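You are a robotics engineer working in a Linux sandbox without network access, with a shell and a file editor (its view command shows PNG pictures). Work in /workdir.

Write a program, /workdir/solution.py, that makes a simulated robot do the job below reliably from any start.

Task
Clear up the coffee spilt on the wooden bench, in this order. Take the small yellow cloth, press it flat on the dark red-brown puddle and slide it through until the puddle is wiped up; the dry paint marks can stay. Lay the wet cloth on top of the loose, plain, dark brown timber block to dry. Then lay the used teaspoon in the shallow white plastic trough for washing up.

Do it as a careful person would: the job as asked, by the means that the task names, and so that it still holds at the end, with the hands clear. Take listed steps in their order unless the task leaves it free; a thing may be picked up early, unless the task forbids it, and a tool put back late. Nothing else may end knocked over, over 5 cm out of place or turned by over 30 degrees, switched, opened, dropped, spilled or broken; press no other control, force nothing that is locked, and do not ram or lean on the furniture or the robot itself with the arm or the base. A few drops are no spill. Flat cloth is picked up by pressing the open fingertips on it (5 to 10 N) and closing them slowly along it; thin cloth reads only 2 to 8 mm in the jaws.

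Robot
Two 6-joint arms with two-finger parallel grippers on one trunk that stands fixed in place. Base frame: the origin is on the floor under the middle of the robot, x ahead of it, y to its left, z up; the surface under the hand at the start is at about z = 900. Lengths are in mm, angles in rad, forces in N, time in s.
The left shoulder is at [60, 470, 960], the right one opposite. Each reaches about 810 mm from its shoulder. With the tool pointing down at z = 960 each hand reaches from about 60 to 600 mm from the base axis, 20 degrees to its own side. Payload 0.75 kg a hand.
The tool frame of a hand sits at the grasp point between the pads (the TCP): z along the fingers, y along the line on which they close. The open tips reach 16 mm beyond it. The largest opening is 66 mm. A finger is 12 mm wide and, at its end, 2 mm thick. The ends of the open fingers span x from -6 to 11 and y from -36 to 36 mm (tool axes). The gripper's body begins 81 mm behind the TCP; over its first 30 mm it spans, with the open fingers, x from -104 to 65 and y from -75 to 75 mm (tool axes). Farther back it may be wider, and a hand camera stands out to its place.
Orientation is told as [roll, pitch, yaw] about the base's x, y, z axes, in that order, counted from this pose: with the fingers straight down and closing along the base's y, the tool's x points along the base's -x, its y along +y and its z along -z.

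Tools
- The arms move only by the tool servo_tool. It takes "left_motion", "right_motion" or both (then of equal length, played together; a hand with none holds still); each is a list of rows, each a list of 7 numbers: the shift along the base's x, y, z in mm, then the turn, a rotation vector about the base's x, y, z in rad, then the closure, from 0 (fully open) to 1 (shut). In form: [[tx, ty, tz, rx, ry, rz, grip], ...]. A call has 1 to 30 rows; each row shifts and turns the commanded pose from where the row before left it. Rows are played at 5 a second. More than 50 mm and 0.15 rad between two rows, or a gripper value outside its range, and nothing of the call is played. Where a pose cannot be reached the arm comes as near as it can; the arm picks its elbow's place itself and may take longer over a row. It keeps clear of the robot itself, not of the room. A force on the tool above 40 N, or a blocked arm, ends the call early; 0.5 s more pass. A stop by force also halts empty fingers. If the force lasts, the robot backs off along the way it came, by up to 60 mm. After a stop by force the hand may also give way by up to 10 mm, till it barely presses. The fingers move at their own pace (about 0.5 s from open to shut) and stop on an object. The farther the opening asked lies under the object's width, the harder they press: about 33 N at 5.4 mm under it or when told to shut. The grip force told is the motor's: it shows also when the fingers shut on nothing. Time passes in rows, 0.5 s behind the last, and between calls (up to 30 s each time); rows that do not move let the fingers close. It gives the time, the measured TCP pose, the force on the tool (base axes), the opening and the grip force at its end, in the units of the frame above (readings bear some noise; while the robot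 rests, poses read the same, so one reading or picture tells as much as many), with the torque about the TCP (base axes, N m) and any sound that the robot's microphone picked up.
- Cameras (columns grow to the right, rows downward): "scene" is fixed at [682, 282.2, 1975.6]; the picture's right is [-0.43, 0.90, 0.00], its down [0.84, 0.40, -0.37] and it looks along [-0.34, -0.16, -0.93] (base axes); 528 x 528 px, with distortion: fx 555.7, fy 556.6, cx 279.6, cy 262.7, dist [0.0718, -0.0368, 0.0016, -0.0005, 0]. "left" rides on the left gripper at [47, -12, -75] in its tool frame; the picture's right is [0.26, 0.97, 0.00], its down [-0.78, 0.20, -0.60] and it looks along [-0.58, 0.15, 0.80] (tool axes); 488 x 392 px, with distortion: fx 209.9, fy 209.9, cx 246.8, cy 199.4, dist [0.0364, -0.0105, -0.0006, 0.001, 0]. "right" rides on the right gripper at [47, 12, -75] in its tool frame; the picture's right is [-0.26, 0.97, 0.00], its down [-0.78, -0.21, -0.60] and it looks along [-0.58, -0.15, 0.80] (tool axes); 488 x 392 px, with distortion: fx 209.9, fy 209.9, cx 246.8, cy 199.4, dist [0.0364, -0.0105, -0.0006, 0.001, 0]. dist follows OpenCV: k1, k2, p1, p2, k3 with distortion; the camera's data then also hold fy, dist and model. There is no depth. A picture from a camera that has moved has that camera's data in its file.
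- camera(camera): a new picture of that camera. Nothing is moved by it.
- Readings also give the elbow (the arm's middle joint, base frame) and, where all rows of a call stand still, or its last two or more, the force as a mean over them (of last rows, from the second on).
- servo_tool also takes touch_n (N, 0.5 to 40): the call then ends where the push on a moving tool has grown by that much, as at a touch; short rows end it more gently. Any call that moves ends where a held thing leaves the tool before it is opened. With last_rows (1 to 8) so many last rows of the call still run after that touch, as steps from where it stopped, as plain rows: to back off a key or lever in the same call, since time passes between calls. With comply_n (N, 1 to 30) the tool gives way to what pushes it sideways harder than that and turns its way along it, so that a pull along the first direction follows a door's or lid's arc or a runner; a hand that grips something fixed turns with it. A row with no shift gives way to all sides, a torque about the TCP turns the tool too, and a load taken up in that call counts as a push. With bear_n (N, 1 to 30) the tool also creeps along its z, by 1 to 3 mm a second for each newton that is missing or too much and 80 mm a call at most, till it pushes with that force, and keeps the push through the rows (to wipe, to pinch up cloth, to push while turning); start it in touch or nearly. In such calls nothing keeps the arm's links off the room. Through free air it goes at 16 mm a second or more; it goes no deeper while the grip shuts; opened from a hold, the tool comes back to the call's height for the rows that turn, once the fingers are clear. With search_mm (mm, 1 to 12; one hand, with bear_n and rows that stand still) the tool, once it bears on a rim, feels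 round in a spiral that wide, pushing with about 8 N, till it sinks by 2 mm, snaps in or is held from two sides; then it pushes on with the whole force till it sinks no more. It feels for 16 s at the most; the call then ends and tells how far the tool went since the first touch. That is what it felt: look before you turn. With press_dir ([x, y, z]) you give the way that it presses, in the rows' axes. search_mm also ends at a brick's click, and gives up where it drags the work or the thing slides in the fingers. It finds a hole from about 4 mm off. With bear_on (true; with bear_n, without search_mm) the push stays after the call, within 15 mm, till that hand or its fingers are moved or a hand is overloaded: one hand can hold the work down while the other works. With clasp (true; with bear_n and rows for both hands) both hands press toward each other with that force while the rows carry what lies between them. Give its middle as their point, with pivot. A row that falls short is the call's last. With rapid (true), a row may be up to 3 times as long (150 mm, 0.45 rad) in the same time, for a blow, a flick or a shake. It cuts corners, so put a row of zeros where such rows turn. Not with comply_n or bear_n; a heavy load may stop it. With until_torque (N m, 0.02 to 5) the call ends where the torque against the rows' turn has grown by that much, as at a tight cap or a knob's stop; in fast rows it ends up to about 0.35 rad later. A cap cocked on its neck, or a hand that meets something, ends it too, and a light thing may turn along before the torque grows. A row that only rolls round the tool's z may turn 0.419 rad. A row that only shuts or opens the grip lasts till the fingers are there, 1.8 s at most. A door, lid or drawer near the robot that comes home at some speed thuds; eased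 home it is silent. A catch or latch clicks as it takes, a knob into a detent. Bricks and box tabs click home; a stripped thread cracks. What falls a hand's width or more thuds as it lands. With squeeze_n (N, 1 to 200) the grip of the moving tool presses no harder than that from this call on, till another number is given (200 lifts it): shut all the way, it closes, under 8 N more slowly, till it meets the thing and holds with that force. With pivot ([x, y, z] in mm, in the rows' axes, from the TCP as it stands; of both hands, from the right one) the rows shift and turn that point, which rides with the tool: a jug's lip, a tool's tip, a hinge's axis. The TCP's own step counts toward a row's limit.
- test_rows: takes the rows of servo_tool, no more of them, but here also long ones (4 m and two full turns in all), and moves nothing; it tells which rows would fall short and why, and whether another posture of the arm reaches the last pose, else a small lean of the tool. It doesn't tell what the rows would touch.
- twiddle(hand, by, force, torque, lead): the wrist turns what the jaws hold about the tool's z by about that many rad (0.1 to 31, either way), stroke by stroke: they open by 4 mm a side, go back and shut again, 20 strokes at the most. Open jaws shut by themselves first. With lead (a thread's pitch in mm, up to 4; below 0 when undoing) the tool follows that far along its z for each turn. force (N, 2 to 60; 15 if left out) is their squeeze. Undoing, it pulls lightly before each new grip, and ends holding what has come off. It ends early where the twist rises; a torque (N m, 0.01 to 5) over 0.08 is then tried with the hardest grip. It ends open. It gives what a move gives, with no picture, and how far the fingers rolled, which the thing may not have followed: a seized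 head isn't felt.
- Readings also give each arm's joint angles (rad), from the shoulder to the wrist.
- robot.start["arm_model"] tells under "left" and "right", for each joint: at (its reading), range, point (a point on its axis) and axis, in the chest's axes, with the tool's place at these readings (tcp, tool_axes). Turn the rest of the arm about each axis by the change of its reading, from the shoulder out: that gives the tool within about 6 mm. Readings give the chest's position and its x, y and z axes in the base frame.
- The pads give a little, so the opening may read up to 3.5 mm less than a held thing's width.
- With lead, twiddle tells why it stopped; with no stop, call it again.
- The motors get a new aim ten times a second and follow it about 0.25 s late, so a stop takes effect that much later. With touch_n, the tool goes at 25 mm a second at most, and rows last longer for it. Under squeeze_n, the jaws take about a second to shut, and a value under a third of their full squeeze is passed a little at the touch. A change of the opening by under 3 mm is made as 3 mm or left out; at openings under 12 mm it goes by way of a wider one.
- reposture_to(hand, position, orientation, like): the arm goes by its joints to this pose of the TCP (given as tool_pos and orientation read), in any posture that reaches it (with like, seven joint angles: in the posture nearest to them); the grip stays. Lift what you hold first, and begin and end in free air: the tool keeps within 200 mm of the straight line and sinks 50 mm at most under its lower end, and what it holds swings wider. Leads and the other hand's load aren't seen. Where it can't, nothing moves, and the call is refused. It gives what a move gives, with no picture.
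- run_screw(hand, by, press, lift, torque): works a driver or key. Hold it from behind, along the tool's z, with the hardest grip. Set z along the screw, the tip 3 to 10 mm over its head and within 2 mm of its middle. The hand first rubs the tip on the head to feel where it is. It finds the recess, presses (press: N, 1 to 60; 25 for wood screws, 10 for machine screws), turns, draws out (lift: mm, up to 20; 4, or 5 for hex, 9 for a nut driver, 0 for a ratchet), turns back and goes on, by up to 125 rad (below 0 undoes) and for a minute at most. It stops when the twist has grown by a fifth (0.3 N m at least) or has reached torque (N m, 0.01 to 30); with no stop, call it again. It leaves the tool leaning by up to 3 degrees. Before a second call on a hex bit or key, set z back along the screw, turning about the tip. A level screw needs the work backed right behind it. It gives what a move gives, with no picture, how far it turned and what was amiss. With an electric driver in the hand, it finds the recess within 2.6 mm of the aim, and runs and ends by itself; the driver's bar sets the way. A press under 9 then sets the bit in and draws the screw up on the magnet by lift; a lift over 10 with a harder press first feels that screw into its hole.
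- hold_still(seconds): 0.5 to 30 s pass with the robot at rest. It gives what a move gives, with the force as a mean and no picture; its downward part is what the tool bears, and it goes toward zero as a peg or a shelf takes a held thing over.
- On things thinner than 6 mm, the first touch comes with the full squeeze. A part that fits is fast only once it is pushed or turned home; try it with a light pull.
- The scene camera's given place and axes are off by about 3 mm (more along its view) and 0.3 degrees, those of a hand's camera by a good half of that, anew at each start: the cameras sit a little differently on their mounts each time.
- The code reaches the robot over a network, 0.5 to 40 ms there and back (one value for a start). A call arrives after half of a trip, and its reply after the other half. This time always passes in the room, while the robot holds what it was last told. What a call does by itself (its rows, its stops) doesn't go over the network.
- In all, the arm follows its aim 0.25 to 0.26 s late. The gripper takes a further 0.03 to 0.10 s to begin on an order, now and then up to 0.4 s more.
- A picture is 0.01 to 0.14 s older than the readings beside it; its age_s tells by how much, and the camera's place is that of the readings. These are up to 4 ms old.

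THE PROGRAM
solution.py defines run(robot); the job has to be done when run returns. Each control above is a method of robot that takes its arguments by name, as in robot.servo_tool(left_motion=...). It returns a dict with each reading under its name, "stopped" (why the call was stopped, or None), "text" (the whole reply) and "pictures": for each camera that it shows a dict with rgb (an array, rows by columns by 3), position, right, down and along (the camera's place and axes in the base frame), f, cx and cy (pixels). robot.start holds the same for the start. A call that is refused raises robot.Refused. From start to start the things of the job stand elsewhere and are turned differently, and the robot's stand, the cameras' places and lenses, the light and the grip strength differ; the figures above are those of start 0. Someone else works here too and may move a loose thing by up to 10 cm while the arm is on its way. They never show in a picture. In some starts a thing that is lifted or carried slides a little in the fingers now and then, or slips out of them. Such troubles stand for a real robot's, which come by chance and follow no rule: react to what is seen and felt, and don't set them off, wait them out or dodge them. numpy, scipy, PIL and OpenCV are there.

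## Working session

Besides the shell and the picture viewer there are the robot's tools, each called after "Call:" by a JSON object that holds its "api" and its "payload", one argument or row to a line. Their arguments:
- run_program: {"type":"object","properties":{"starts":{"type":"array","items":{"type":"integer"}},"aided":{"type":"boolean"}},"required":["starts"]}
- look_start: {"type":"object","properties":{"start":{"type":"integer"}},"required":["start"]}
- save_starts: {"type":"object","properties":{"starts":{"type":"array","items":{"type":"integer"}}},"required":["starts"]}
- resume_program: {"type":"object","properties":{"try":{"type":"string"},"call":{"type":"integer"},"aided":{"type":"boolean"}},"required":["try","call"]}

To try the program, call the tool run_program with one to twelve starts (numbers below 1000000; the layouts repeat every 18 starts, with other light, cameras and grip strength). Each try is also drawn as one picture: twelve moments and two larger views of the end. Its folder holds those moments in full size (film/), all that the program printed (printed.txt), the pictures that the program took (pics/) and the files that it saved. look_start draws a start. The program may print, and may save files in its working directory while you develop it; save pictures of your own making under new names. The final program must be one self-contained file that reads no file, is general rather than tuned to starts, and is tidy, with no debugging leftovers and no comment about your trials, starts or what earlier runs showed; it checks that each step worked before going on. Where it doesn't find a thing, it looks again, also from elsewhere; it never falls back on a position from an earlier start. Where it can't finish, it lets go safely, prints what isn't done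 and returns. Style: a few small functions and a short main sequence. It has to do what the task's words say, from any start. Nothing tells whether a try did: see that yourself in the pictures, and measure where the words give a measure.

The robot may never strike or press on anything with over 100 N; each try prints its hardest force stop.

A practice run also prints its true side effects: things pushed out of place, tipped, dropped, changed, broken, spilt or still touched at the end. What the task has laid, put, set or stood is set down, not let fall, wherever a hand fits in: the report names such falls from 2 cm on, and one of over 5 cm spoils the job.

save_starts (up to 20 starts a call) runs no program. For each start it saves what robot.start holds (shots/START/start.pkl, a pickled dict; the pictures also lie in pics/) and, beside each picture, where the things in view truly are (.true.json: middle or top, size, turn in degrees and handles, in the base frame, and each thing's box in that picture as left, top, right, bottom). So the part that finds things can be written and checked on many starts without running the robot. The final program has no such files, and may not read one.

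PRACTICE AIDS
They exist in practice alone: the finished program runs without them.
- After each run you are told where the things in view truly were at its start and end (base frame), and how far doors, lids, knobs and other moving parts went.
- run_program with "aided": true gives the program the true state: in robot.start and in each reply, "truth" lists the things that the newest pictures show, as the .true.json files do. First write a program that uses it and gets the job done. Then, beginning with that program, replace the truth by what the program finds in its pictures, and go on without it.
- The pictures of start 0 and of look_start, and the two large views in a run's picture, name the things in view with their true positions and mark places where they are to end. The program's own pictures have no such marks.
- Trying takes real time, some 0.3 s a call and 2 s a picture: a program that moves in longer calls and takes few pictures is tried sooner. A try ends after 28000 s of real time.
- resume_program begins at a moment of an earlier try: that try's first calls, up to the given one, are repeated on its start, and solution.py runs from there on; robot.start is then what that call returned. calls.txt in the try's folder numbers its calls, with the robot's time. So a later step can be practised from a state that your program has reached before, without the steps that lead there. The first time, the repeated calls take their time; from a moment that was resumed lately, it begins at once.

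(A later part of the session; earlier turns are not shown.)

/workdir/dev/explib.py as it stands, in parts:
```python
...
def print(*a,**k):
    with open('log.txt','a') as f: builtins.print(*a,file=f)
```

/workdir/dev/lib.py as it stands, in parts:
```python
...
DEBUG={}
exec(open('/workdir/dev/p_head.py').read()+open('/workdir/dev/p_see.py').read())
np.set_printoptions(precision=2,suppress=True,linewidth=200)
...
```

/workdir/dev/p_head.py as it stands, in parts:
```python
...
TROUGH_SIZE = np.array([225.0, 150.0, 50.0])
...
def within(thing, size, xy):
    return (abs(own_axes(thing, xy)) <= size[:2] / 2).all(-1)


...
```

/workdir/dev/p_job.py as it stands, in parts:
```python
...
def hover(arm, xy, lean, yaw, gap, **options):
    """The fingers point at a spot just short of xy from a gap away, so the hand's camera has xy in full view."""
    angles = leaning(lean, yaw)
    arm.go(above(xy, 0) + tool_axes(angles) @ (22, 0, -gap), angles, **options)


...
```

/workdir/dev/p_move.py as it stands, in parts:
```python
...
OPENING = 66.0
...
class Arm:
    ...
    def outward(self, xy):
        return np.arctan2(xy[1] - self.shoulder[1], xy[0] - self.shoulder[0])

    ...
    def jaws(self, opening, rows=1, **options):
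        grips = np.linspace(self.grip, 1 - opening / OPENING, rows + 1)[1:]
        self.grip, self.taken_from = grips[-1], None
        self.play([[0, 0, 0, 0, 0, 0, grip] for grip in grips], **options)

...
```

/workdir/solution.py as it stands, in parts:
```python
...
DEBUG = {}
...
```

```bash
cd /workdir/dev; cat p_see.py
```

```text
# ---------------------------------------------------------------- seeing

PIXEL = 2.0
GRID = np.mgrid[140:880:PIXEL, -480:800:PIXEL].transpose(1, 2, 0)
OFFSETS = np.mgrid[-150:151:PIXEL, -150:151:PIXEL].transpose(1, 2, 0)


def project(picture, points):
    """Pixels at which a camera sees the points; -1 for those far outside its view."""
    axes = np.array([picture["right"], picture["down"], picture["along"]])
    local = (points - np.asarray(picture["position"])) @ axes.T
    x, y = (local[..., i] / np.maximum(local[..., 2], 1.0) for i in (0, 1))
    k1, k2, p1, p2, k3 = picture.get("dist", np.zeros(5))
    r2 = x * x + y * y
    gain = 1 + r2 * (k1 + r2 * (k2 + r2 * k3))
    u = (x * gain + 2 * p1 * x * y + p2 * (r2 + 2 * x * x)) * picture["f"] + picture["cx"]
    v = (y * gain + 2 * p2 * x * y + p1 * (r2 + 2 * y * y)) * picture.get("fy", picture["f"]) + picture["cy"]
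    return np.where((r2 < 2.5)[..., None], np.stack([u, v], -1), -1).astype(np.float32)


def lay_flat(picture, height):
    """Log brightness, saturation and hue on a level plane over the bench; black where not well in view."""
    pixels = project(picture, np.dstack([GRID, np.full(GRID.shape[:2], BENCH_Z + height)]))
    *foot, level = picture["position"]
    pixels[distance(GRID, foot) > 4 * (level - BENCH_Z - height)] = -1
    smooth = cv2.GaussianBlur(picture["rgb"].astype(np.float32), (0, 0), 0.6)
    r, g, b = np.log(cv2.remap(smooth, pixels, None, cv2.INTER_LINEAR) + 4).transpose(2, 0, 1)
    return np.dstack([g, 0.47 * (r - g) + 0.88 * (g - b), 0.88 * (r - g) - 0.47 * (g - b)])


def wood_colour(colours, guess, leeway):
    alike = (abs(colours - guess) < leeway).all(-1)
    return np.median(colours[alike], axis=0) if area(alike) > 10000 else np.array(guess)


def ramp(values, none, full):
    return np.clip((values - none) / (full - none), 0, 1).astype(np.float32)


def disc(diameter):
    size = int(diameter / PIXEL) | 1
    return cv2.getStructuringElement(cv2.MORPH_ELLIPSE, (size, size))


def morph(values, operation, diameter):
    return cv2.morphologyEx(values.astype(np.float32), operation, disc(diameter))


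def grown(mask, by):
    return morph(mask, cv2.MORPH_DILATE, 2 * by) > 0


def area(mask):
    return mask.sum() * PIXEL ** 2


def patches(mask, least):
    """The connected patches of a mask that have the least area, the largest first."""
    _, labels, stats, _ = cv2.connectedComponentsWithStats(mask.astype(np.uint8))
    areas = stats[1:, cv2.CC_STAT_AREA] * PIXEL ** 2
    return [labels == i + 1 for i in np.argsort(-areas) if areas[i] >= least]


class Camera:
    def __init__(self, robot, name):
        self.robot, self.name = robot, name
        self.wood = wood_colour(lay_flat(robot.start["pictures"][name], 0), (4.6, 0.5, 0), (0.9, 0.25, 0.12))

    def look(self):
        return {**self.robot.camera(camera=self.name)["pictures"][self.name], "wood": self.wood}


class View:
    """A picture laid flat, with its colours told against the bench's own wood.

    That takes out light and colour cast: light is brighter than the wood, rich is more
    saturated, and red is a hue towards red, away from yellow.
    """

    def __init__(self, picture, height=0.0):
        colours = lay_flat(picture, height)
        self.seen = colours[..., 0] > np.log(4.1)
        colours -= wood_colour(colours, picture["wood"], (0.7, 0.1, 0.05))
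        self.light, self.rich, self.red = colours.transpose(2, 0, 1)
        self.wood = (self.light > -1.1) & (abs(self.rich - 0.13) < 0.25) & (abs(self.red) < 0.07)
        self.yellow = ((self.light > -1.1) & (self.rich > -0.06) & (self.red > -0.3)
                       & (self.red < -0.06 * np.maximum(1, 0.8 - self.light)))
        self.coffee = (self.light < -0.7) & (self.rich > 0.2) & (self.red > 0.18)
        self.hidden = self.yellow | (self.rich < -0.2) & (self.light + 3 * self.rich < -1.25)


def cover(likeness, shape):
    """The mean likeness under a shape, for each place of the shape."""
    return cv2.filter2D(likeness.astype(np.float32), -1, shape / shape.sum(), borderType=cv2.BORDER_CONSTANT)


def best_pose(rate, least, turn):
    """The pose that rates highest, if that is over the least; rate gives a map of scores and a footprint."""
    best = None
    for yaw in np.arange(0, turn, np.radians(4)):
        score, footprint = rate(yaw, *own_axes(Thing(0, yaw), OFFSETS).transpose(2, 0, 1))
        cell = np.unravel_index(score.argmax(), score.shape)
        if score[cell] > least:
            best, least = Thing(GRID[cell], yaw, GRID[cell] + OFFSETS[footprint]), score[cell]
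    DEBUG['score'] = least
    return best


def see_box(picture, size, colour, expected):
    """A box's footprint has its colour both at the level of its top and at that of its foot.

    Given an expected pose, the box may be partly hidden by the hand or the cloth, and that
    pose settles what the picture leaves open.
    """
    top, foot = View(picture, size[2]), View(picture)
    likeness = colour(top) * ~top.hidden * np.maximum(colour(foot), foot.hidden | (foot.light < -0.6))
    shown = ~grown(top.hidden, 5) if expected else top.seen

    def share(fit, shape):
        return cover(fit * shown, shape) / (cover(shown, shape) + 0.04 if expected else 1)

    def rate(yaw, along, across):
        footprint = (abs(along) <= size[0] / 2) & (abs(across) <= size[1] / 2)
        score = share(likeness, footprint) + share(1 - likeness, grown(footprint, 11) & ~footprint) - 1
        if expected:
            score -= distance(GRID, expected.xy) / 1000 + abs(wrap(yaw - expected.yaw, np.pi)) / 5
        return score, footprint

    return best_pose(rate, DEBUG.get('least', 0.25 if expected else 0.5), np.pi)


def see_block(picture, expected=None):
    def brown(view):
        red = cv2.GaussianBlur(view.red, (0, 0), 1)
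        return (ramp(red + np.clip(view.rich, 0, 0.25) / 6, 0.035, 0.08) * ramp(red, 0.3, 0.2)
                * ramp(view.rich, -0.25, -0.15) * ramp(view.light, -1.5, -1.1))

    return see_box(picture, BLOCK_SIZE, brown, expected)


def see_trough(picture, expected=None):
    def white(view):
        return ramp(view.rich + 2 * view.red, -0.06, -0.16) * ramp(view.red, -0.16, -0.11)

    return see_box(picture, TROUGH_SIZE, white, expected)


def spoon_pose(slim, mirror, ground, least, where=True):
    """Where a slim handle meets a mirroring bowl that has free ground round it."""
    def rate(_, along, across):
        bowl = np.hypot((along - 47) / 23, across / 14) <= 1
        handle = (abs(along + 24) <= 44) & (abs(across) <= 3.5)
        whole = bowl | handle
        contrasts = [np.maximum(cover(likeness, part) - cover(likeness, grown(part, 11) & ~whole), 0)
                     for likeness, part in ((slim, handle), (mirror, bowl))]
        free = ramp(cover(ground, grown(bowl, 16) & ~grown(whole, 5)), 0.3, 0.8)
        return np.sqrt(contrasts[0] * contrasts[1]) * free * where, whole

    return best_pose(rate, DEBUG.get('least', least), 2 * np.pi)


def see_spoon_on_bench(picture, not_at, expected):
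    """On the bench the spoon is grey; unlike a paint mark, its bowl mirrors dark things too."""
    view = View(picture, SPOON_SIZE[2] / 2)
    slim = morph(ramp(view.rich, 0.02, -0.2) * ramp(view.red, -0.2, -0.12), cv2.MORPH_TOPHAT, 40)
    for xy in not_at:
        slim[distance(GRID, xy) < 40] = 0
    dark = (ramp(morph(view.light, cv2.MORPH_BLACKHAT, 30), 0.15, 0.4)
            * ramp(view.rich, 0.0, -0.15) * ramp(view.light, 0.3, 0.0))
    ground = view.wood | (distance(GRID, expected.xy + 47 * heading(expected.yaw)) < 50) if expected else view.wood
    return spoon_pose(slim, slim * morph(dark, cv2.MORPH_DILATE, 18), ground, 0.3)


def see_spoon_in(trough, picture):
    """In the middle of the trough, away from the creases along its walls, only the spoon is dark."""
    view = View(picture, SPOON_SIZE[2] * 0.75)
    dark = ramp(morph(view.light, cv2.MORPH_BLACKHAT, 40), 0.05, 0.35)
    middle = within(trough, TROUGH_SIZE - (130, 90, 0), GRID)
    return spoon_pose(dark, dark, within(trough, TROUGH_SIZE, GRID), 0.25, middle)


def see_spoon(picture, trough=None, not_at=(), expected=None):
    return see_spoon_on_bench(picture, not_at, expected) or trough and see_spoon_in(trough, picture)


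def see_cloth(picture, block=None):
    """The cloth, on the block if a good part of it covers the block's top, else on the bench."""
    for height in (BLOCK_SIZE[2], 0.0) if block else (0.0,):
        yellow = View(picture, height + 6).yellow
        for patch in patches(morph(morph(yellow, cv2.MORPH_CLOSE, 6), cv2.MORPH_OPEN, 14), 1200)[:1]:
            outline = GRID[patch]
            if not height or within(block, BLOCK_SIZE, outline).mean() > 0.3:
                return Thing(outline.mean(0), 0.0, outline, height)


def see_cloth_close(picture, cloth, height):
    """Fit the cloth's known outline to the part of it that shows between the fingers."""
    view = View(picture, height)
    evidence = (2 * ramp(view.red, -0.02, -0.06) - 1) * (view.light > -1.1) * view.seen
    footprint = np.zeros(OFFSETS.shape[:2], bool)
    cells = np.clip((cloth.outline - cloth.xy - OFFSETS[0, 0]) / PIXEL, 0, len(OFFSETS) - 1).astype(int)
    footprint[tuple(cells.T)] = True
    score = cover(evidence, footprint) - distance(GRID, cloth.xy) / 1000
    seen = best_pose(lambda *_: (score, footprint), DEBUG.get('least', 0.05), 0.01)
    return seen and seen._replace(height=cloth.height)


def see_puddle(picture):
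    view = View(picture)
    for patch in patches(view.coffee, 300):
        if view.wood[grown(patch, 20) & ~grown(patch, 8)].mean() > 0.7:
            return Thing(GRID[patch].mean(0), 0.0, GRID[patch])


def see_smears(picture, puddle, things, least):
    """Coffee left near the puddle's place; a thin film shows only as small, dark, saturated spots."""
    view = View(picture)
    near = distance(GRID, puddle.xy) < 75
    near[near] = [distance(things, xy).min(initial=1000) > 20 for xy in GRID[near]]
    film = ((morph(view.light, cv2.MORPH_BLACKHAT, 30) > 0.3) & (morph(view.rich, cv2.MORPH_TOPHAT, 30) > 0.17)
            & (view.rich > np.median(view.rich[near]) + 0.1))
    wet = near & (view.coffee | film)
    DEBUG['score'] = area(wet)
    if area(wet) >= least:
        return Thing(GRID[wet].mean(0), 0.0, GRID[wet])
```

```bash
cd /workdir/dev; cat p_move.py
```

```text
# ---------------------------------------------------------------- moving

FINGERS_DOWN = np.diag([-1.0, 1.0, -1.0])
FINGERTIP = np.array([3.0, 0.0, 16.0])
WRIST = np.array([0.0, 0.0, -200.0])
WRIST_REACH = 586.0
MOST_LEAN = 0.85
OPENING = 66.0
EMPTY_WIDTH = 0.6
CLEAR_HEIGHT = 65.0
DOWN = [0, 0, -1]


def tool_axes(angles):
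    return Rotation.from_euler("xyz", angles).as_matrix() @ FINGERS_DOWN


def leaning(lean, yaw):
    """Tool angles with the fingers pointing down and, by the lean, ahead along the yaw."""
    return np.array([0.0, -lean, yaw])


class Arm:
    """One arm. Its poses are told by the fingertips' place and the tool's roll, pitch and yaw."""

    def __init__(self, robot, hand):
        self.robot, self.hand, self.camera = robot, hand, Camera(robot, hand)
        self.reading = robot.start
        self.shoulder = np.add(robot.start["chest position"], robot.start["arm_model"][hand]["point"][1])
        self.side = np.sign(self.shoulder[1])
        self.grip = 0.0
        self.taken_from = None

    @property
    def angles(self):
        return np.array(self.reading[self.hand + "_orientation"], float)

    @property
    def tip(self):
        return self.reading[self.hand + "_tool_pos"] + tool_axes(self.angles) @ FINGERTIP

    @property
    def height(self):
        return self.tip[2] - BENCH_Z

    @property
    def width(self):
        return self.reading[self.hand + "_width"]

    @property
    def holding(self):
        return self.taken_from is not None

    def outward(self, xy):
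        return np.arctan2(xy[1] - self.shoulder[1], xy[0] - self.shoulder[0])

    def facing(self, xy, axis):
        """Of the two ways along an axis, the one that leads away from the shoulder."""
        return self.outward(xy) + wrap(axis - self.outward(xy), np.pi)

    def reaches(self, tip, angles):
        return distance(tip + tool_axes(angles) @ (WRIST - FINGERTIP), self.shoulder) <= WRIST_REACH

    def least_lean(self, tip, yaw):
        return next((lean for lean in np.arange(0, MOST_LEAN, 0.02) if self.reaches(tip, leaning(lean, yaw))), np.inf)

    def look(self):
        """A picture from the hand, without the part that shut fingers hide."""
        picture = self.camera.look()
        if self.holding:
            picture["rgb"] = picture["rgb"][:int(project(picture, self.tip)[1])]
        return picture

    def play(self, rows, **options):
        rows = np.array(rows, float)
        for first in range(0, len(rows), 30):
            self.reading = self.robot.servo_tool(**{self.hand + "_motion": rows[first:first + 30].tolist()}, **options)
            if self.holding and self.width < EMPTY_WIDTH:
                self.taken_from = None
                raise Upset("the fingers are empty")
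            if self.reading["stopped"]:
                raise Upset(self.reading["stopped"])

    def shift(self, by, step, **options):
        count = int(np.linalg.norm(by) / step) + 1
        self.play([[*np.divide(by, count), 0, 0, 0, self.grip]] * count, **options)

    def glide(self, tip, angles, step):
        """One straight move, turning the way that keeps the wrist inside its range."""
        first, last = self.angles, np.array(angles, float)
        for pose, place in ((first, self.tip), (last, tip)):
            pose[2] = self.outward(place) + wrap(pose[2] - self.outward(place))
        count = int(max(distance(tip, self.tip) / step, distance(first, last) / 0.12)) + 1
        axes = [tool_axes(between) for between in np.linspace(first, last, count + 1)]
        self.play([[*((tip - self.tip) / count - (new - old) @ FINGERTIP),
                    *Rotation.from_matrix(new @ old.T).as_rotvec(), self.grip]
                   for old, new in zip(axes, axes[1:])])

    def go(self, tip, angles, step=30.0, leeway=4.0):
        """Move, then make up for what the soft joints fall short by."""
        for _ in range(3):
            self.glide(tip, angles, step)
            if distance(self.tip, tip) < leeway:
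                break

    def rise(self, height):
        if self.height < height - 10:
            self.go(above(self.tip, height), self.angles, step=15, leeway=15)

    def park(self):
        """Out to the arm's own side, clear of the bench as the scene camera sees it."""
        yaw = self.side * 0.7
        place = above(self.shoulder[:2] + 350 * heading(yaw), 150 if self.holding else 220)
        if distance(self.tip, place) > 40:
            self.rise(110)
            self.go(place, leaning(0, yaw), leeway=30)

    def survey(self, turn):
        """A picture from high over the bench, looking inward by the turn."""
        yaw = -self.side * turn
        self.jaws(OPENING)
        self.go(above(self.shoulder[:2] + 350 * heading(yaw), 250), leaning(0, yaw), leeway=30)
        picture = self.look()
        self.park()
        return picture

    def bear(self, force, rows):
        self.play([[0, 0, 0, 0, 0, 0, self.grip]] * rows, bear_n=force, press_dir=DOWN)

    def touch_down(self, force=1):
        """Feel down till the fingers sink no farther, and leave them bearing with the force."""
        height = np.inf
        while self.height < height - 2:
            height = self.height
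            self.bear(max(force, 5), 16)
            if self.height < -25:
                raise Upset("there is nothing under the fingers")
        self.bear(force, 6)

    def jaws(self, opening, rows=1, **options):
        grips = np.linspace(self.grip, 1 - opening / OPENING, rows + 1)[1:]
        self.grip, self.taken_from = grips[-1], None
        self.play([[0, 0, 0, 0, 0, 0, grip] for grip in grips], **options)

    def take(self, rows, **options):
        """Shut the fingers; from here on, a move that finds them empty is an upset."""
        for _ in range(3):
            with suppress(Upset):  # a fold that gives way is taken for a loss and ends the call
                self.jaws(0, rows, **options)
                break
            self.grip = 1 - self.width / OPENING
        self.taken_from = self.tip, self.angles

    def let_go(self, opening, gap=1):
        """Come just off the ground first: fingers that bear on it would drag it along as they open."""
        height = self.height + gap
        for _ in range(10):
            if self.height < height:
                self.shift([0, 0, 4], step=5)
        self.jaws(opening, rows=6)
        self.rise(self.height + 80)

    def put_back(self):
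        if self.holding:
            tip, angles = self.taken_from
            self.rise(110)
            self.go(above(tip, 110), angles, leeway=20)
            self.go(above(tip, CLEAR_HEIGHT), angles, step=12)
            self.touch_down()
            self.let_go(30)


class Station:
    """The two arms and the scene camera."""

    def __init__(self, robot):
        self.arms = self.left, self.right = Arm(robot, "left"), Arm(robot, "right")
        self.scene = Camera(robot, "scene")

    def overview(self):
        for arm in self.arms:
            arm.park()
        return self.scene.look()

    def pictures(self):
        yield self.overview()
        for arm in self.arms:
            for turn in () if arm.holding else (0.2, 0.9):
                yield arm.survey(turn)
        yield self.overview()

    def find(self, name, see, *hints):
        """Look for a thing with the scene camera, then from each free hand."""
        for picture in self.pictures():
            thing = see(picture, *hints)
            if thing:
                return thing
        raise Stuck(f"the {name} is nowhere to be seen")
```

```bash
cd /workdir/dev; cat p_job.py; cat p_dev.py
```

```text
# ---------------------------------------------------------------- the job

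ATTEMPTS = 6
STROKE = 110.0
SPOON_LEAN = 0.38
SPOON_OPENING = 32.0


def pinch_place(arm, cloth, block):
    """Where and at which yaw the open fingertips land on two edges of the cloth, nearest to its middle.

    Pinched from its edges, the cloth comes up with all its layers. On the block, the fingers
    close along the block's length, so that both stay on its top.
    """
    if cloth.height:
        xy = cloth.outline[within(block, BLOCK_SIZE - 20, cloth.outline)].mean(0)
        return Thing(xy, arm.facing(xy, block.yaw + np.pi / 2))
    options = []
    for yaw in arm.outward(cloth.xy) + np.radians(np.arange(-60, 61, 3)):
        along, across = own_axes(Thing(cloth.xy, yaw), cloth.outline).T
        for back in range(0, int(-along.min()), 2):
            band = across[abs(along + back) < 2]
            if len(band) and np.ptp(band) <= OPENING:
                xy = cloth.xy - back * heading(yaw) + (band.min() + band.max()) / 2 * heading(yaw + np.pi / 2)
                beyond_reach = arm.least_lean(above(xy, 20), yaw) > MOST_LEAN
                cramped = clearance(Thing(xy, yaw + np.pi / 2), 100, footprints(block)) < 15
                options.append((distance(xy, cloth.xy) + 100 * (beyond_reach + cramped), Thing(xy, yaw)))
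                break
    return min(options, key=lambda option: option[0], default=(0, Thing(cloth.xy, arm.outward(cloth.xy))))[1]


def take_cloth(station, block):
    """Feel down onto the cloth, check in the hand's picture where the fingertips have landed, and pinch."""
    arm = station.left
    cloth = station.find("cloth", see_cloth, block)
    xy, yaw, *_ = pinch_place(arm, cloth, block)
    lean = min(arm.least_lean(above(xy, cloth.height + 20), yaw), MOST_LEAN)
    angles, from_middle = leaning(lean, yaw), xy - cloth.xy
    arm.jaws(OPENING)
    arm.go(above(xy - 40 * heading(yaw), 110), angles, leeway=20)
    arm.go(above(xy, CLEAR_HEIGHT), angles, step=12)
    for corrections_left in (2, 1, 0):
        arm.touch_down(6)
        cloth = see_cloth_close(arm.look(), cloth, arm.height - 8 * np.sin(lean))
        if not cloth or arm.height > cloth.height + 25:
            raise Upset("the fingers are not on the cloth")
        if distance(cloth.xy + from_middle, arm.tip[:2]) < 7 or cloth.height or not corrections_left:
            break
        height = arm.height + 20
        arm.rise(height + 10)
        arm.go(above(cloth.xy + from_middle, height), angles, step=12)
    arm.take(12, bear_n=6, press_dir=DOWN, squeeze_n=200)
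    arm.shift([*(-15 * heading(yaw)), 50], step=10)
    arm.go(above(arm.tip[:2] - 45 * heading(yaw), cloth.height + 100), angles, leeway=20)


def wipe(arm, xy, things):
    """Strokes side by side through xy, all one way with the cloth trailing, along the clearest line."""
    turn = max(np.radians(np.arange(-110, 111, 10)),
               key=lambda turn: min(clearance(Thing(xy, arm.outward(xy) + turn), 140, things), 80) - 3 * abs(turn))
    yaw = arm.outward(xy) + turn
    for lane in (0, 15, -15, 0):
        start = xy + 42 * heading(yaw) + lane * heading(yaw + np.pi / 2)
        arm.go(above(start + 35 * heading(yaw), 85), leaning(0, yaw), leeway=15)
        arm.go(above(start, 16), leaning(0, yaw), step=15, leeway=10)
        arm.touch_down(4)
        arm.shift([*(-STROKE * heading(yaw)), 0], step=10, bear_n=4, press_dir=DOWN)
        arm.rise(85)


def wipe_up_puddle(station):
    puddle = wet = station.find("puddle", see_puddle)
    for attempt in range(ATTEMPTS):
        with suppress(Upset):
            picture = station.overview()
            block = see_block(picture)
            things = footprints(block, see_spoon(picture), see_trough(picture))
            if not station.left.holding:
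                take_cloth(station, block)
            wipe(station.left, wet.xy, things)
            wet = see_smears(station.overview(), puddle, things, least=25 + 40 * attempt)
            if not wet:
                return
    raise Stuck("coffee is left on the bench")


def line_up(arm, see, box, back, height):
    """Look at the near end of the block or the trough from above, and follow it if it has been moved."""
    for _ in range(3):
        yaw = arm.facing(box.xy, box.yaw)
        arm.go(above(box.xy - back * heading(yaw), height), leaning(0, yaw), leeway=15)
        box, earlier = see(arm.look(), box) or box, box
        if distance(box.xy, earlier.xy) < 25:
            break
    return box


def lay_cloth(arm, block):
    """Lowered on a slant and then drawn along, the cloth comes to lie along the block, not over its side."""
    top = BLOCK_SIZE[2]
    block = line_up(arm, see_block, block, 45, top + 110)
    yaw = arm.facing(block.xy, block.yaw)
    for along, height, leeway in (55, 135, 15), (25, 25, 8), (-28, 20, 5):
        arm.go(above(block.xy + along * heading(yaw), top + height), leaning(0, yaw), step=12, leeway=leeway)
    arm.touch_down()
    if arm.height < top - 15:
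        raise Upset("the block is not under the cloth")
    arm.let_go(60, gap=4)


def lies_on(block, cloth):
    middle = BLOCK_SIZE - (50, 22, 0)
    return cloth.height and within(block, middle, cloth.xy)


def put_cloth_on_block(station):
    block = None
    for _ in range(ATTEMPTS):
        with suppress(Upset):
            block = station.find("block", see_block, block)
            if not station.left.holding:
                take_cloth(station, block)
            lay_cloth(station.left, block)
            block = station.find("block", see_block, block)
            if lies_on(block, station.find("cloth", see_cloth, block)):
                return
    raise Stuck("the cloth does not stay on the block")


def spoon_grip(arm, spoon):
    """Where the arm takes the spoon's handle, and the lean and yaw for it."""
    xy = spoon.xy - 12 * heading(spoon.yaw)
    yaw = arm.facing(xy, spoon.yaw)
    return xy, arm.least_lean(above(xy, 40), yaw), yaw


def hover(arm, xy, lean, yaw, gap, **options):
    """The fingers point at a spot just short of xy from a gap away, so the hand's camera has xy in full view."""
    angles = leaning(lean, yaw)
    arm.go(above(xy, 0) + tool_axes(angles) @ (22, 0, -gap), angles, **options)


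def take_spoon(arm, spoon, trough, mistaken):
    """Come nearer look by look, each one surer than the last, till the spoon is where it was expected."""
    yaw = arm.outward(spoon.xy)
    arm.jaws(OPENING)
    hover(arm, spoon.xy, min(arm.least_lean(above(spoon.xy, 110), yaw), 0.6), yaw, 125, leeway=20)
    seen = see_spoon(arm.look(), trough)
    if not seen:
        mistaken.append(spoon.xy)
        raise Upset("that is no spoon")
    arm.jaws(SPOON_OPENING)
    for gaps in (90, 42), (42,), (42,), (42,):
        if not seen or distance(seen.xy, spoon.xy) > 60 or spoon_grip(arm, seen)[1] > MOST_LEAN:
            break
        spoon = seen
        for gap in gaps:
            hover(arm, *spoon_grip(arm, spoon), gap, leeway=gap / 6)
        seen = see_spoon(arm.look(), trough, expected=spoon)
        if seen and distance(seen.xy, spoon.xy) < 15 and abs(wrap(seen.yaw - spoon.yaw, np.pi)) < 0.2:
            return close_on_spoon(arm, seen)
    raise Upset("the spoon has been moved")


def close_on_spoon(arm, spoon):
    """A light squeeze holds the flat handle by its edges; a hard one would flip it."""
    xy, lean, yaw = spoon_grip(arm, spoon)
    arm.go(above(xy, 18), leaning(min(lean, MOST_LEAN), yaw), step=12, leeway=3)
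    arm.touch_down()
    arm.take(3, squeeze_n=10)
    arm.shift([0, 0, 0], step=1)
    if arm.width > 12:
        arm.let_go(SPOON_OPENING)
        raise Upset("the fingers missed the handle")
    arm.go(above((max(xy[0], BENCH_FRONT_X + 80), xy[1]), 95), arm.angles, step=15, leeway=15)


def spoon_angles(arm, place):
    """The tool angles at which the held spoon lies level along a place's axis."""
    return leaning(min(-arm.taken_from[1][1], SPOON_LEAN), arm.facing(place.xy, place.yaw))


def lay_spoon(arm, place):
    """Let go only once the fingers have felt the ground."""
    angles = spoon_angles(arm, place)
    arm.go(above(place.xy, 95), angles, leeway=12)
    arm.go(above(place.xy, CLEAR_HEIGHT), angles, step=12, leeway=6)
    arm.touch_down()
    if arm.height > 30:
        raise Upset("something is in the spoon's way")
    arm.let_go(SPOON_OPENING - 4)


def handover_place(giver, taker, picture, trough, spoon):
    """A bare spot of the bench from which the taker can have a spoon that the giver has laid there."""
    bare = morph(View(picture).wood | within(spoon, SPOON_SIZE + 10, GRID), cv2.MORPH_CLOSE, 40) > 0
    bare &= GRID[..., 0] > BENCH_FRONT_X
    taken = np.vstack([GRID[~bare & grown(bare, 4)], footprints(trough, see_block(picture))])
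    options = []
    for xy in GRID[::6, ::6][bare[::6, ::6]]:
        if all(distance(xy, arm.shoulder[:2]) < 680 for arm in (giver, taker)):
            for turn in (0, 0.3, -0.3):
                place = Thing(xy, taker.outward(xy) + turn)
                lean = taker.least_lean(above(xy, 40), place.yaw)
                if lean < 0.47 and giver.least_lean(above(xy, 60), giver.facing(xy, place.yaw)) == 0:
                    options.append((min(clearance(place, SPOON_SIZE[0], taken), 45) - 40 * lean - abs(turn), place))
    if not options:
        raise Stuck("there is no room to pass the spoon from one hand to the other")
    return max(options, key=lambda option: option[0])[1]


def serves(arm, trough):
    return arm.least_lean(above(trough.xy, 85), arm.facing(trough.xy, trough.yaw)) == 0


def spoon_effort(arm, spoon, trough):
    return spoon_grip(arm, spoon)[1] + (0 if serves(arm, trough) else 0.55)


def put_spoon_in_trough(station):
    """The hand that reaches the spoon best takes it, and passes it on if the trough is beyond its reach."""
    trough, mistaken = None, []
    for _ in range(2 * ATTEMPTS):
        with suppress(Upset):
            for arm in station.arms:
                arm.put_back()
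            trough = station.find("trough", see_trough, trough)
            picture = station.overview()
            spoon = station.find("spoon", see_spoon, trough, mistaken)
            arm, other = sorted(station.arms, key=lambda arm: spoon_effort(arm, spoon, trough))
            place = None if serves(arm, trough) else handover_place(arm, other, picture, trough, spoon)
            take_spoon(arm, spoon, trough, mistaken)
            lay_spoon(arm, place or line_up(arm, see_trough, trough, 80, 95))
            trough = station.find("trough", see_trough, trough)
            if not place and see_spoon_in(trough, station.overview()):
                return
    raise Stuck("the spoon is not in the trough")


STEPS = (("wiping up the puddle", wipe_up_puddle),
         ("laying the cloth on the block", put_cloth_on_block),
         ("laying the spoon in the trough", put_spoon_in_trough))


def run(robot):
    station = Station(robot)
    for number, (_, step) in enumerate(STEPS):
        try:
            step(station)
        except (Stuck, Upset, robot.Refused) as why:
            print(f"Stopped, as {why}. Not done: " + "; ".join(name for name, _ in STEPS[number:]))
            break
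    for arm in station.arms:
        with suppress(Upset, robot.Refused):
            arm.put_back()
            arm.park()
# ---- dev harness
import builtins, json, traceback
DEBUG = {}
np.set_printoptions(precision=1, suppress=True, linewidth=200)
def log(*a):
    with open('log.txt', 'a') as f: builtins.print(*a, file=f)
class Spy:
    def __init__(s, robot):
        s.r = robot; s.start = robot.start; s.Refused = robot.Refused; s.n = 0; s.tag = ''; s.pics = []; s.last = {}
        s.note(robot.start)
    def note(s, r):
        for t in r.get('truth') or []:
            if 'top' in t and t['name'] == 'paste trough': t = {'centre': t['top'], **t}
            if 'centre' in t and 'moves' not in t:
                n = {'tack cloth': 'cloth', 'dark timber offcut': 'block', 'teaspoon': 'spoon', 'paste trough': 'trough'}.get(t['name'])
                if not n: continue
                key = ([int(v) for v in t['centre']], t.get('yaw'), t.get('tilt'), t.get('top_z'), t.get('lies_open'))
                if n == 'trough': key = (key[0][:2], key[1])
                if s.last.get(n) != key:
                    s.last[n] = key
                    extra = ''
                    if n == 'cloth' and 'own_corners' in t: o = np.array(t['own_corners']); extra = 'spread %d low %d' % (np.linalg.norm(o[:, None] - o, axis=-1).max(), o[:, 2].min())
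                    log('      TRUE', n, *[k for k in key if k is not None], extra)
    def camera(s, camera):
        r = s.r.camera(camera=camera); s.n += 1
        import sys
        f = sys._getframe(); names = []
        while f and len(names) < 6: names.append(f.f_code.co_name); f = f.f_back
        s.pics.append({'n': s.n, 'camera': camera, 'where': names[2:], 'tag': DEBUG.get('tag'), 'pos': list(map(float, r['pictures'][camera]['position'])), 'truth': r.get('truth'), 'last': dict(s.last)})
        log(s.n, 'PIC', len(s.pics), camera, names[2:5]); s.note(r)
        json.dump(s.pics, open('pics.json', 'w'))
        return r
    def servo_tool(s, **k):
        r = s.r.servo_tool(**k); s.n += 1
        h = 'left' if 'left_motion' in k else 'right'; rows = np.array(k[h + '_motion'])
        tip = r[h + '_tool_pos'] + tool_axes(r[h + '_orientation']) @ FINGERTIP
        log(s.n, h[0], 't%.0f' % r['t'], len(rows), 'd', rows[:, :3].sum(0).round().astype(int), '->', tip.round().astype(int), np.degrees(r[h + '_orientation']).round().astype(int), 'F', np.round(r[h + '_wrist_force']).astype(int), 'w', r[h + '_width'], 'g', r[h + '_grasp_force'], *['%s=%s' % (a, b) for a, b in k.items() if 'motion' not in a and a != 'press_dir'], ('STOP ' + r['stopped']) if r['stopped'] else '')
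        return r
    def hold_still(s, **k):
        s.n += 1; return s.r.hold_still(**k)
def _spy(f):
    def g(*a, **k):
        DEBUG.pop('score', None); t = f(*a, **k)
        log('   SAW', f.__name__, None if t is None else '%s %d° h%d a%d' % (t.xy.round(), np.degrees(t.yaw), t.height, 0 if t.outline is None else 4 * len(t.outline)), '%.2f' % DEBUG.pop('score', 0)); return t
    return g
for _n in 'see_block see_trough see_spoon see_spoon_in see_cloth see_cloth_close see_puddle see_smears handover_place'.split(): globals()[_n] = _spy(globals()[_n])
def _step(f):
    def g(*a, **k):
        log('== ' + f.__name__); return f(*a, **k)
    return g
for _n in 'take_cloth wipe lay_cloth take_spoon close_on_spoon lay_spoon'.split(): globals()[_n] = _step(globals()[_n])
Upset.__init__ = lambda s, *a: log('!! UPSET', *a)
Stuck.__init__ = lambda s, *a: log('!! STUCK', *a)
_run = run
def run(robot):
    try: _run(Spy(robot))
    except Exception: log(traceback.format_exc()); raise
```

```bash
cd /workdir/dev; cp p_job.py p_job_020.bak; python3 - <<'E'
import re
s=open('p_job.py').read()
old="""    yaw = arm.outward(spoon.xy)
    arm.jaws(OPENING)
    hover("""
new="""    yaw = arm.outward(spoon.xy)
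    trough = trough if within(trough, TROUGH_SIZE, spoon.xy) else None
    arm.jaws(OPENING)
    hover("""
assert old in s
s=s.replace(old,new)
open('p_job.py','w').write(s)
E
cat > mkfinal.py <<'E'
import re, py_compile
s=''.join(open('/workdir/dev/'+f).read() for f in ('p_head.py','p_see.py','p_move.py','p_job.py'))
s=re.sub(r"^ *DEBUG\['score'\] = .*\n", "", s, flags=re.M)
s=re.sub(r"DEBUG\.get\('least', ([^()]*)\)", r"\1", s)
assert 'DEBUG' not in s
open('/workdir/solution.py','w').write(s.rstrip('\n')+'\n')
py_compile.compile('/workdir/solution.py', doraise=True)
print('final built', s.count('\n'), 'lines')
E
python3 mkfinal.py; grep -n "best_pose(" ../solution.py; python3 -m pyflakes ../solution.py 2>&1 | head; awk 'length>120' ../solution.py | wc -l; cat ends.py; ls /workdir /workdir/shots | head -120
```

```text
final built 745 lines
160:def best_pose(rate, least, turn):
191:    return best_pose(rate, 0.25 if expected else 0.5, np.pi)
221:    return best_pose(rate, least, 2 * np.pi)
266:    seen = best_pose(lambda *_: (score, footprint), 0.05, 0.01)
python3.13: No module named pyflakes
0
import sys,glob,cv2,numpy as np
from lib import *
from base import ortho
# last scene picture of each try, laid flat over the work area
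ims=[]
for pat in sys.argv[1:]:
  for d in sorted(glob.glob(f'/workdir/runs/{pat}*')):
    f=sorted(glob.glob(d+'/pics/*scene.png'))[-1]
    im=ortho(pic(f),905,200,600,-340,600,1.6)[:,:,::-1].copy(); cv2.putText(im,d.split('/')[-1],(3,14),0,0.5,(0,255,255),1); ims.append(im)
while len(ims)%3: ims.append(ims[0]*0)
cv2.imwrite('m.png',np.vstack([np.hstack(ims[i:i+3]) for i in range(0,len(ims),3)]))
/workdir:
__pycache__
dev
pics
runs
shots
solution.py
start0

/workdir/shots:
0
1
10
11
12
13
14
15
16
17
18
19
2
20
21
22
23
24
25
26
27
28
29
3
30
31
32
33
34
35
36
37
38
39
4
40
41
42
43
44
45
46
47
48
49
5
50
51
52
53
54
55
56
57
58
59
6
60
61
62
63
64
65
66
67
68
69
7
70
71
72
73
74
75
76
77
8
9
```

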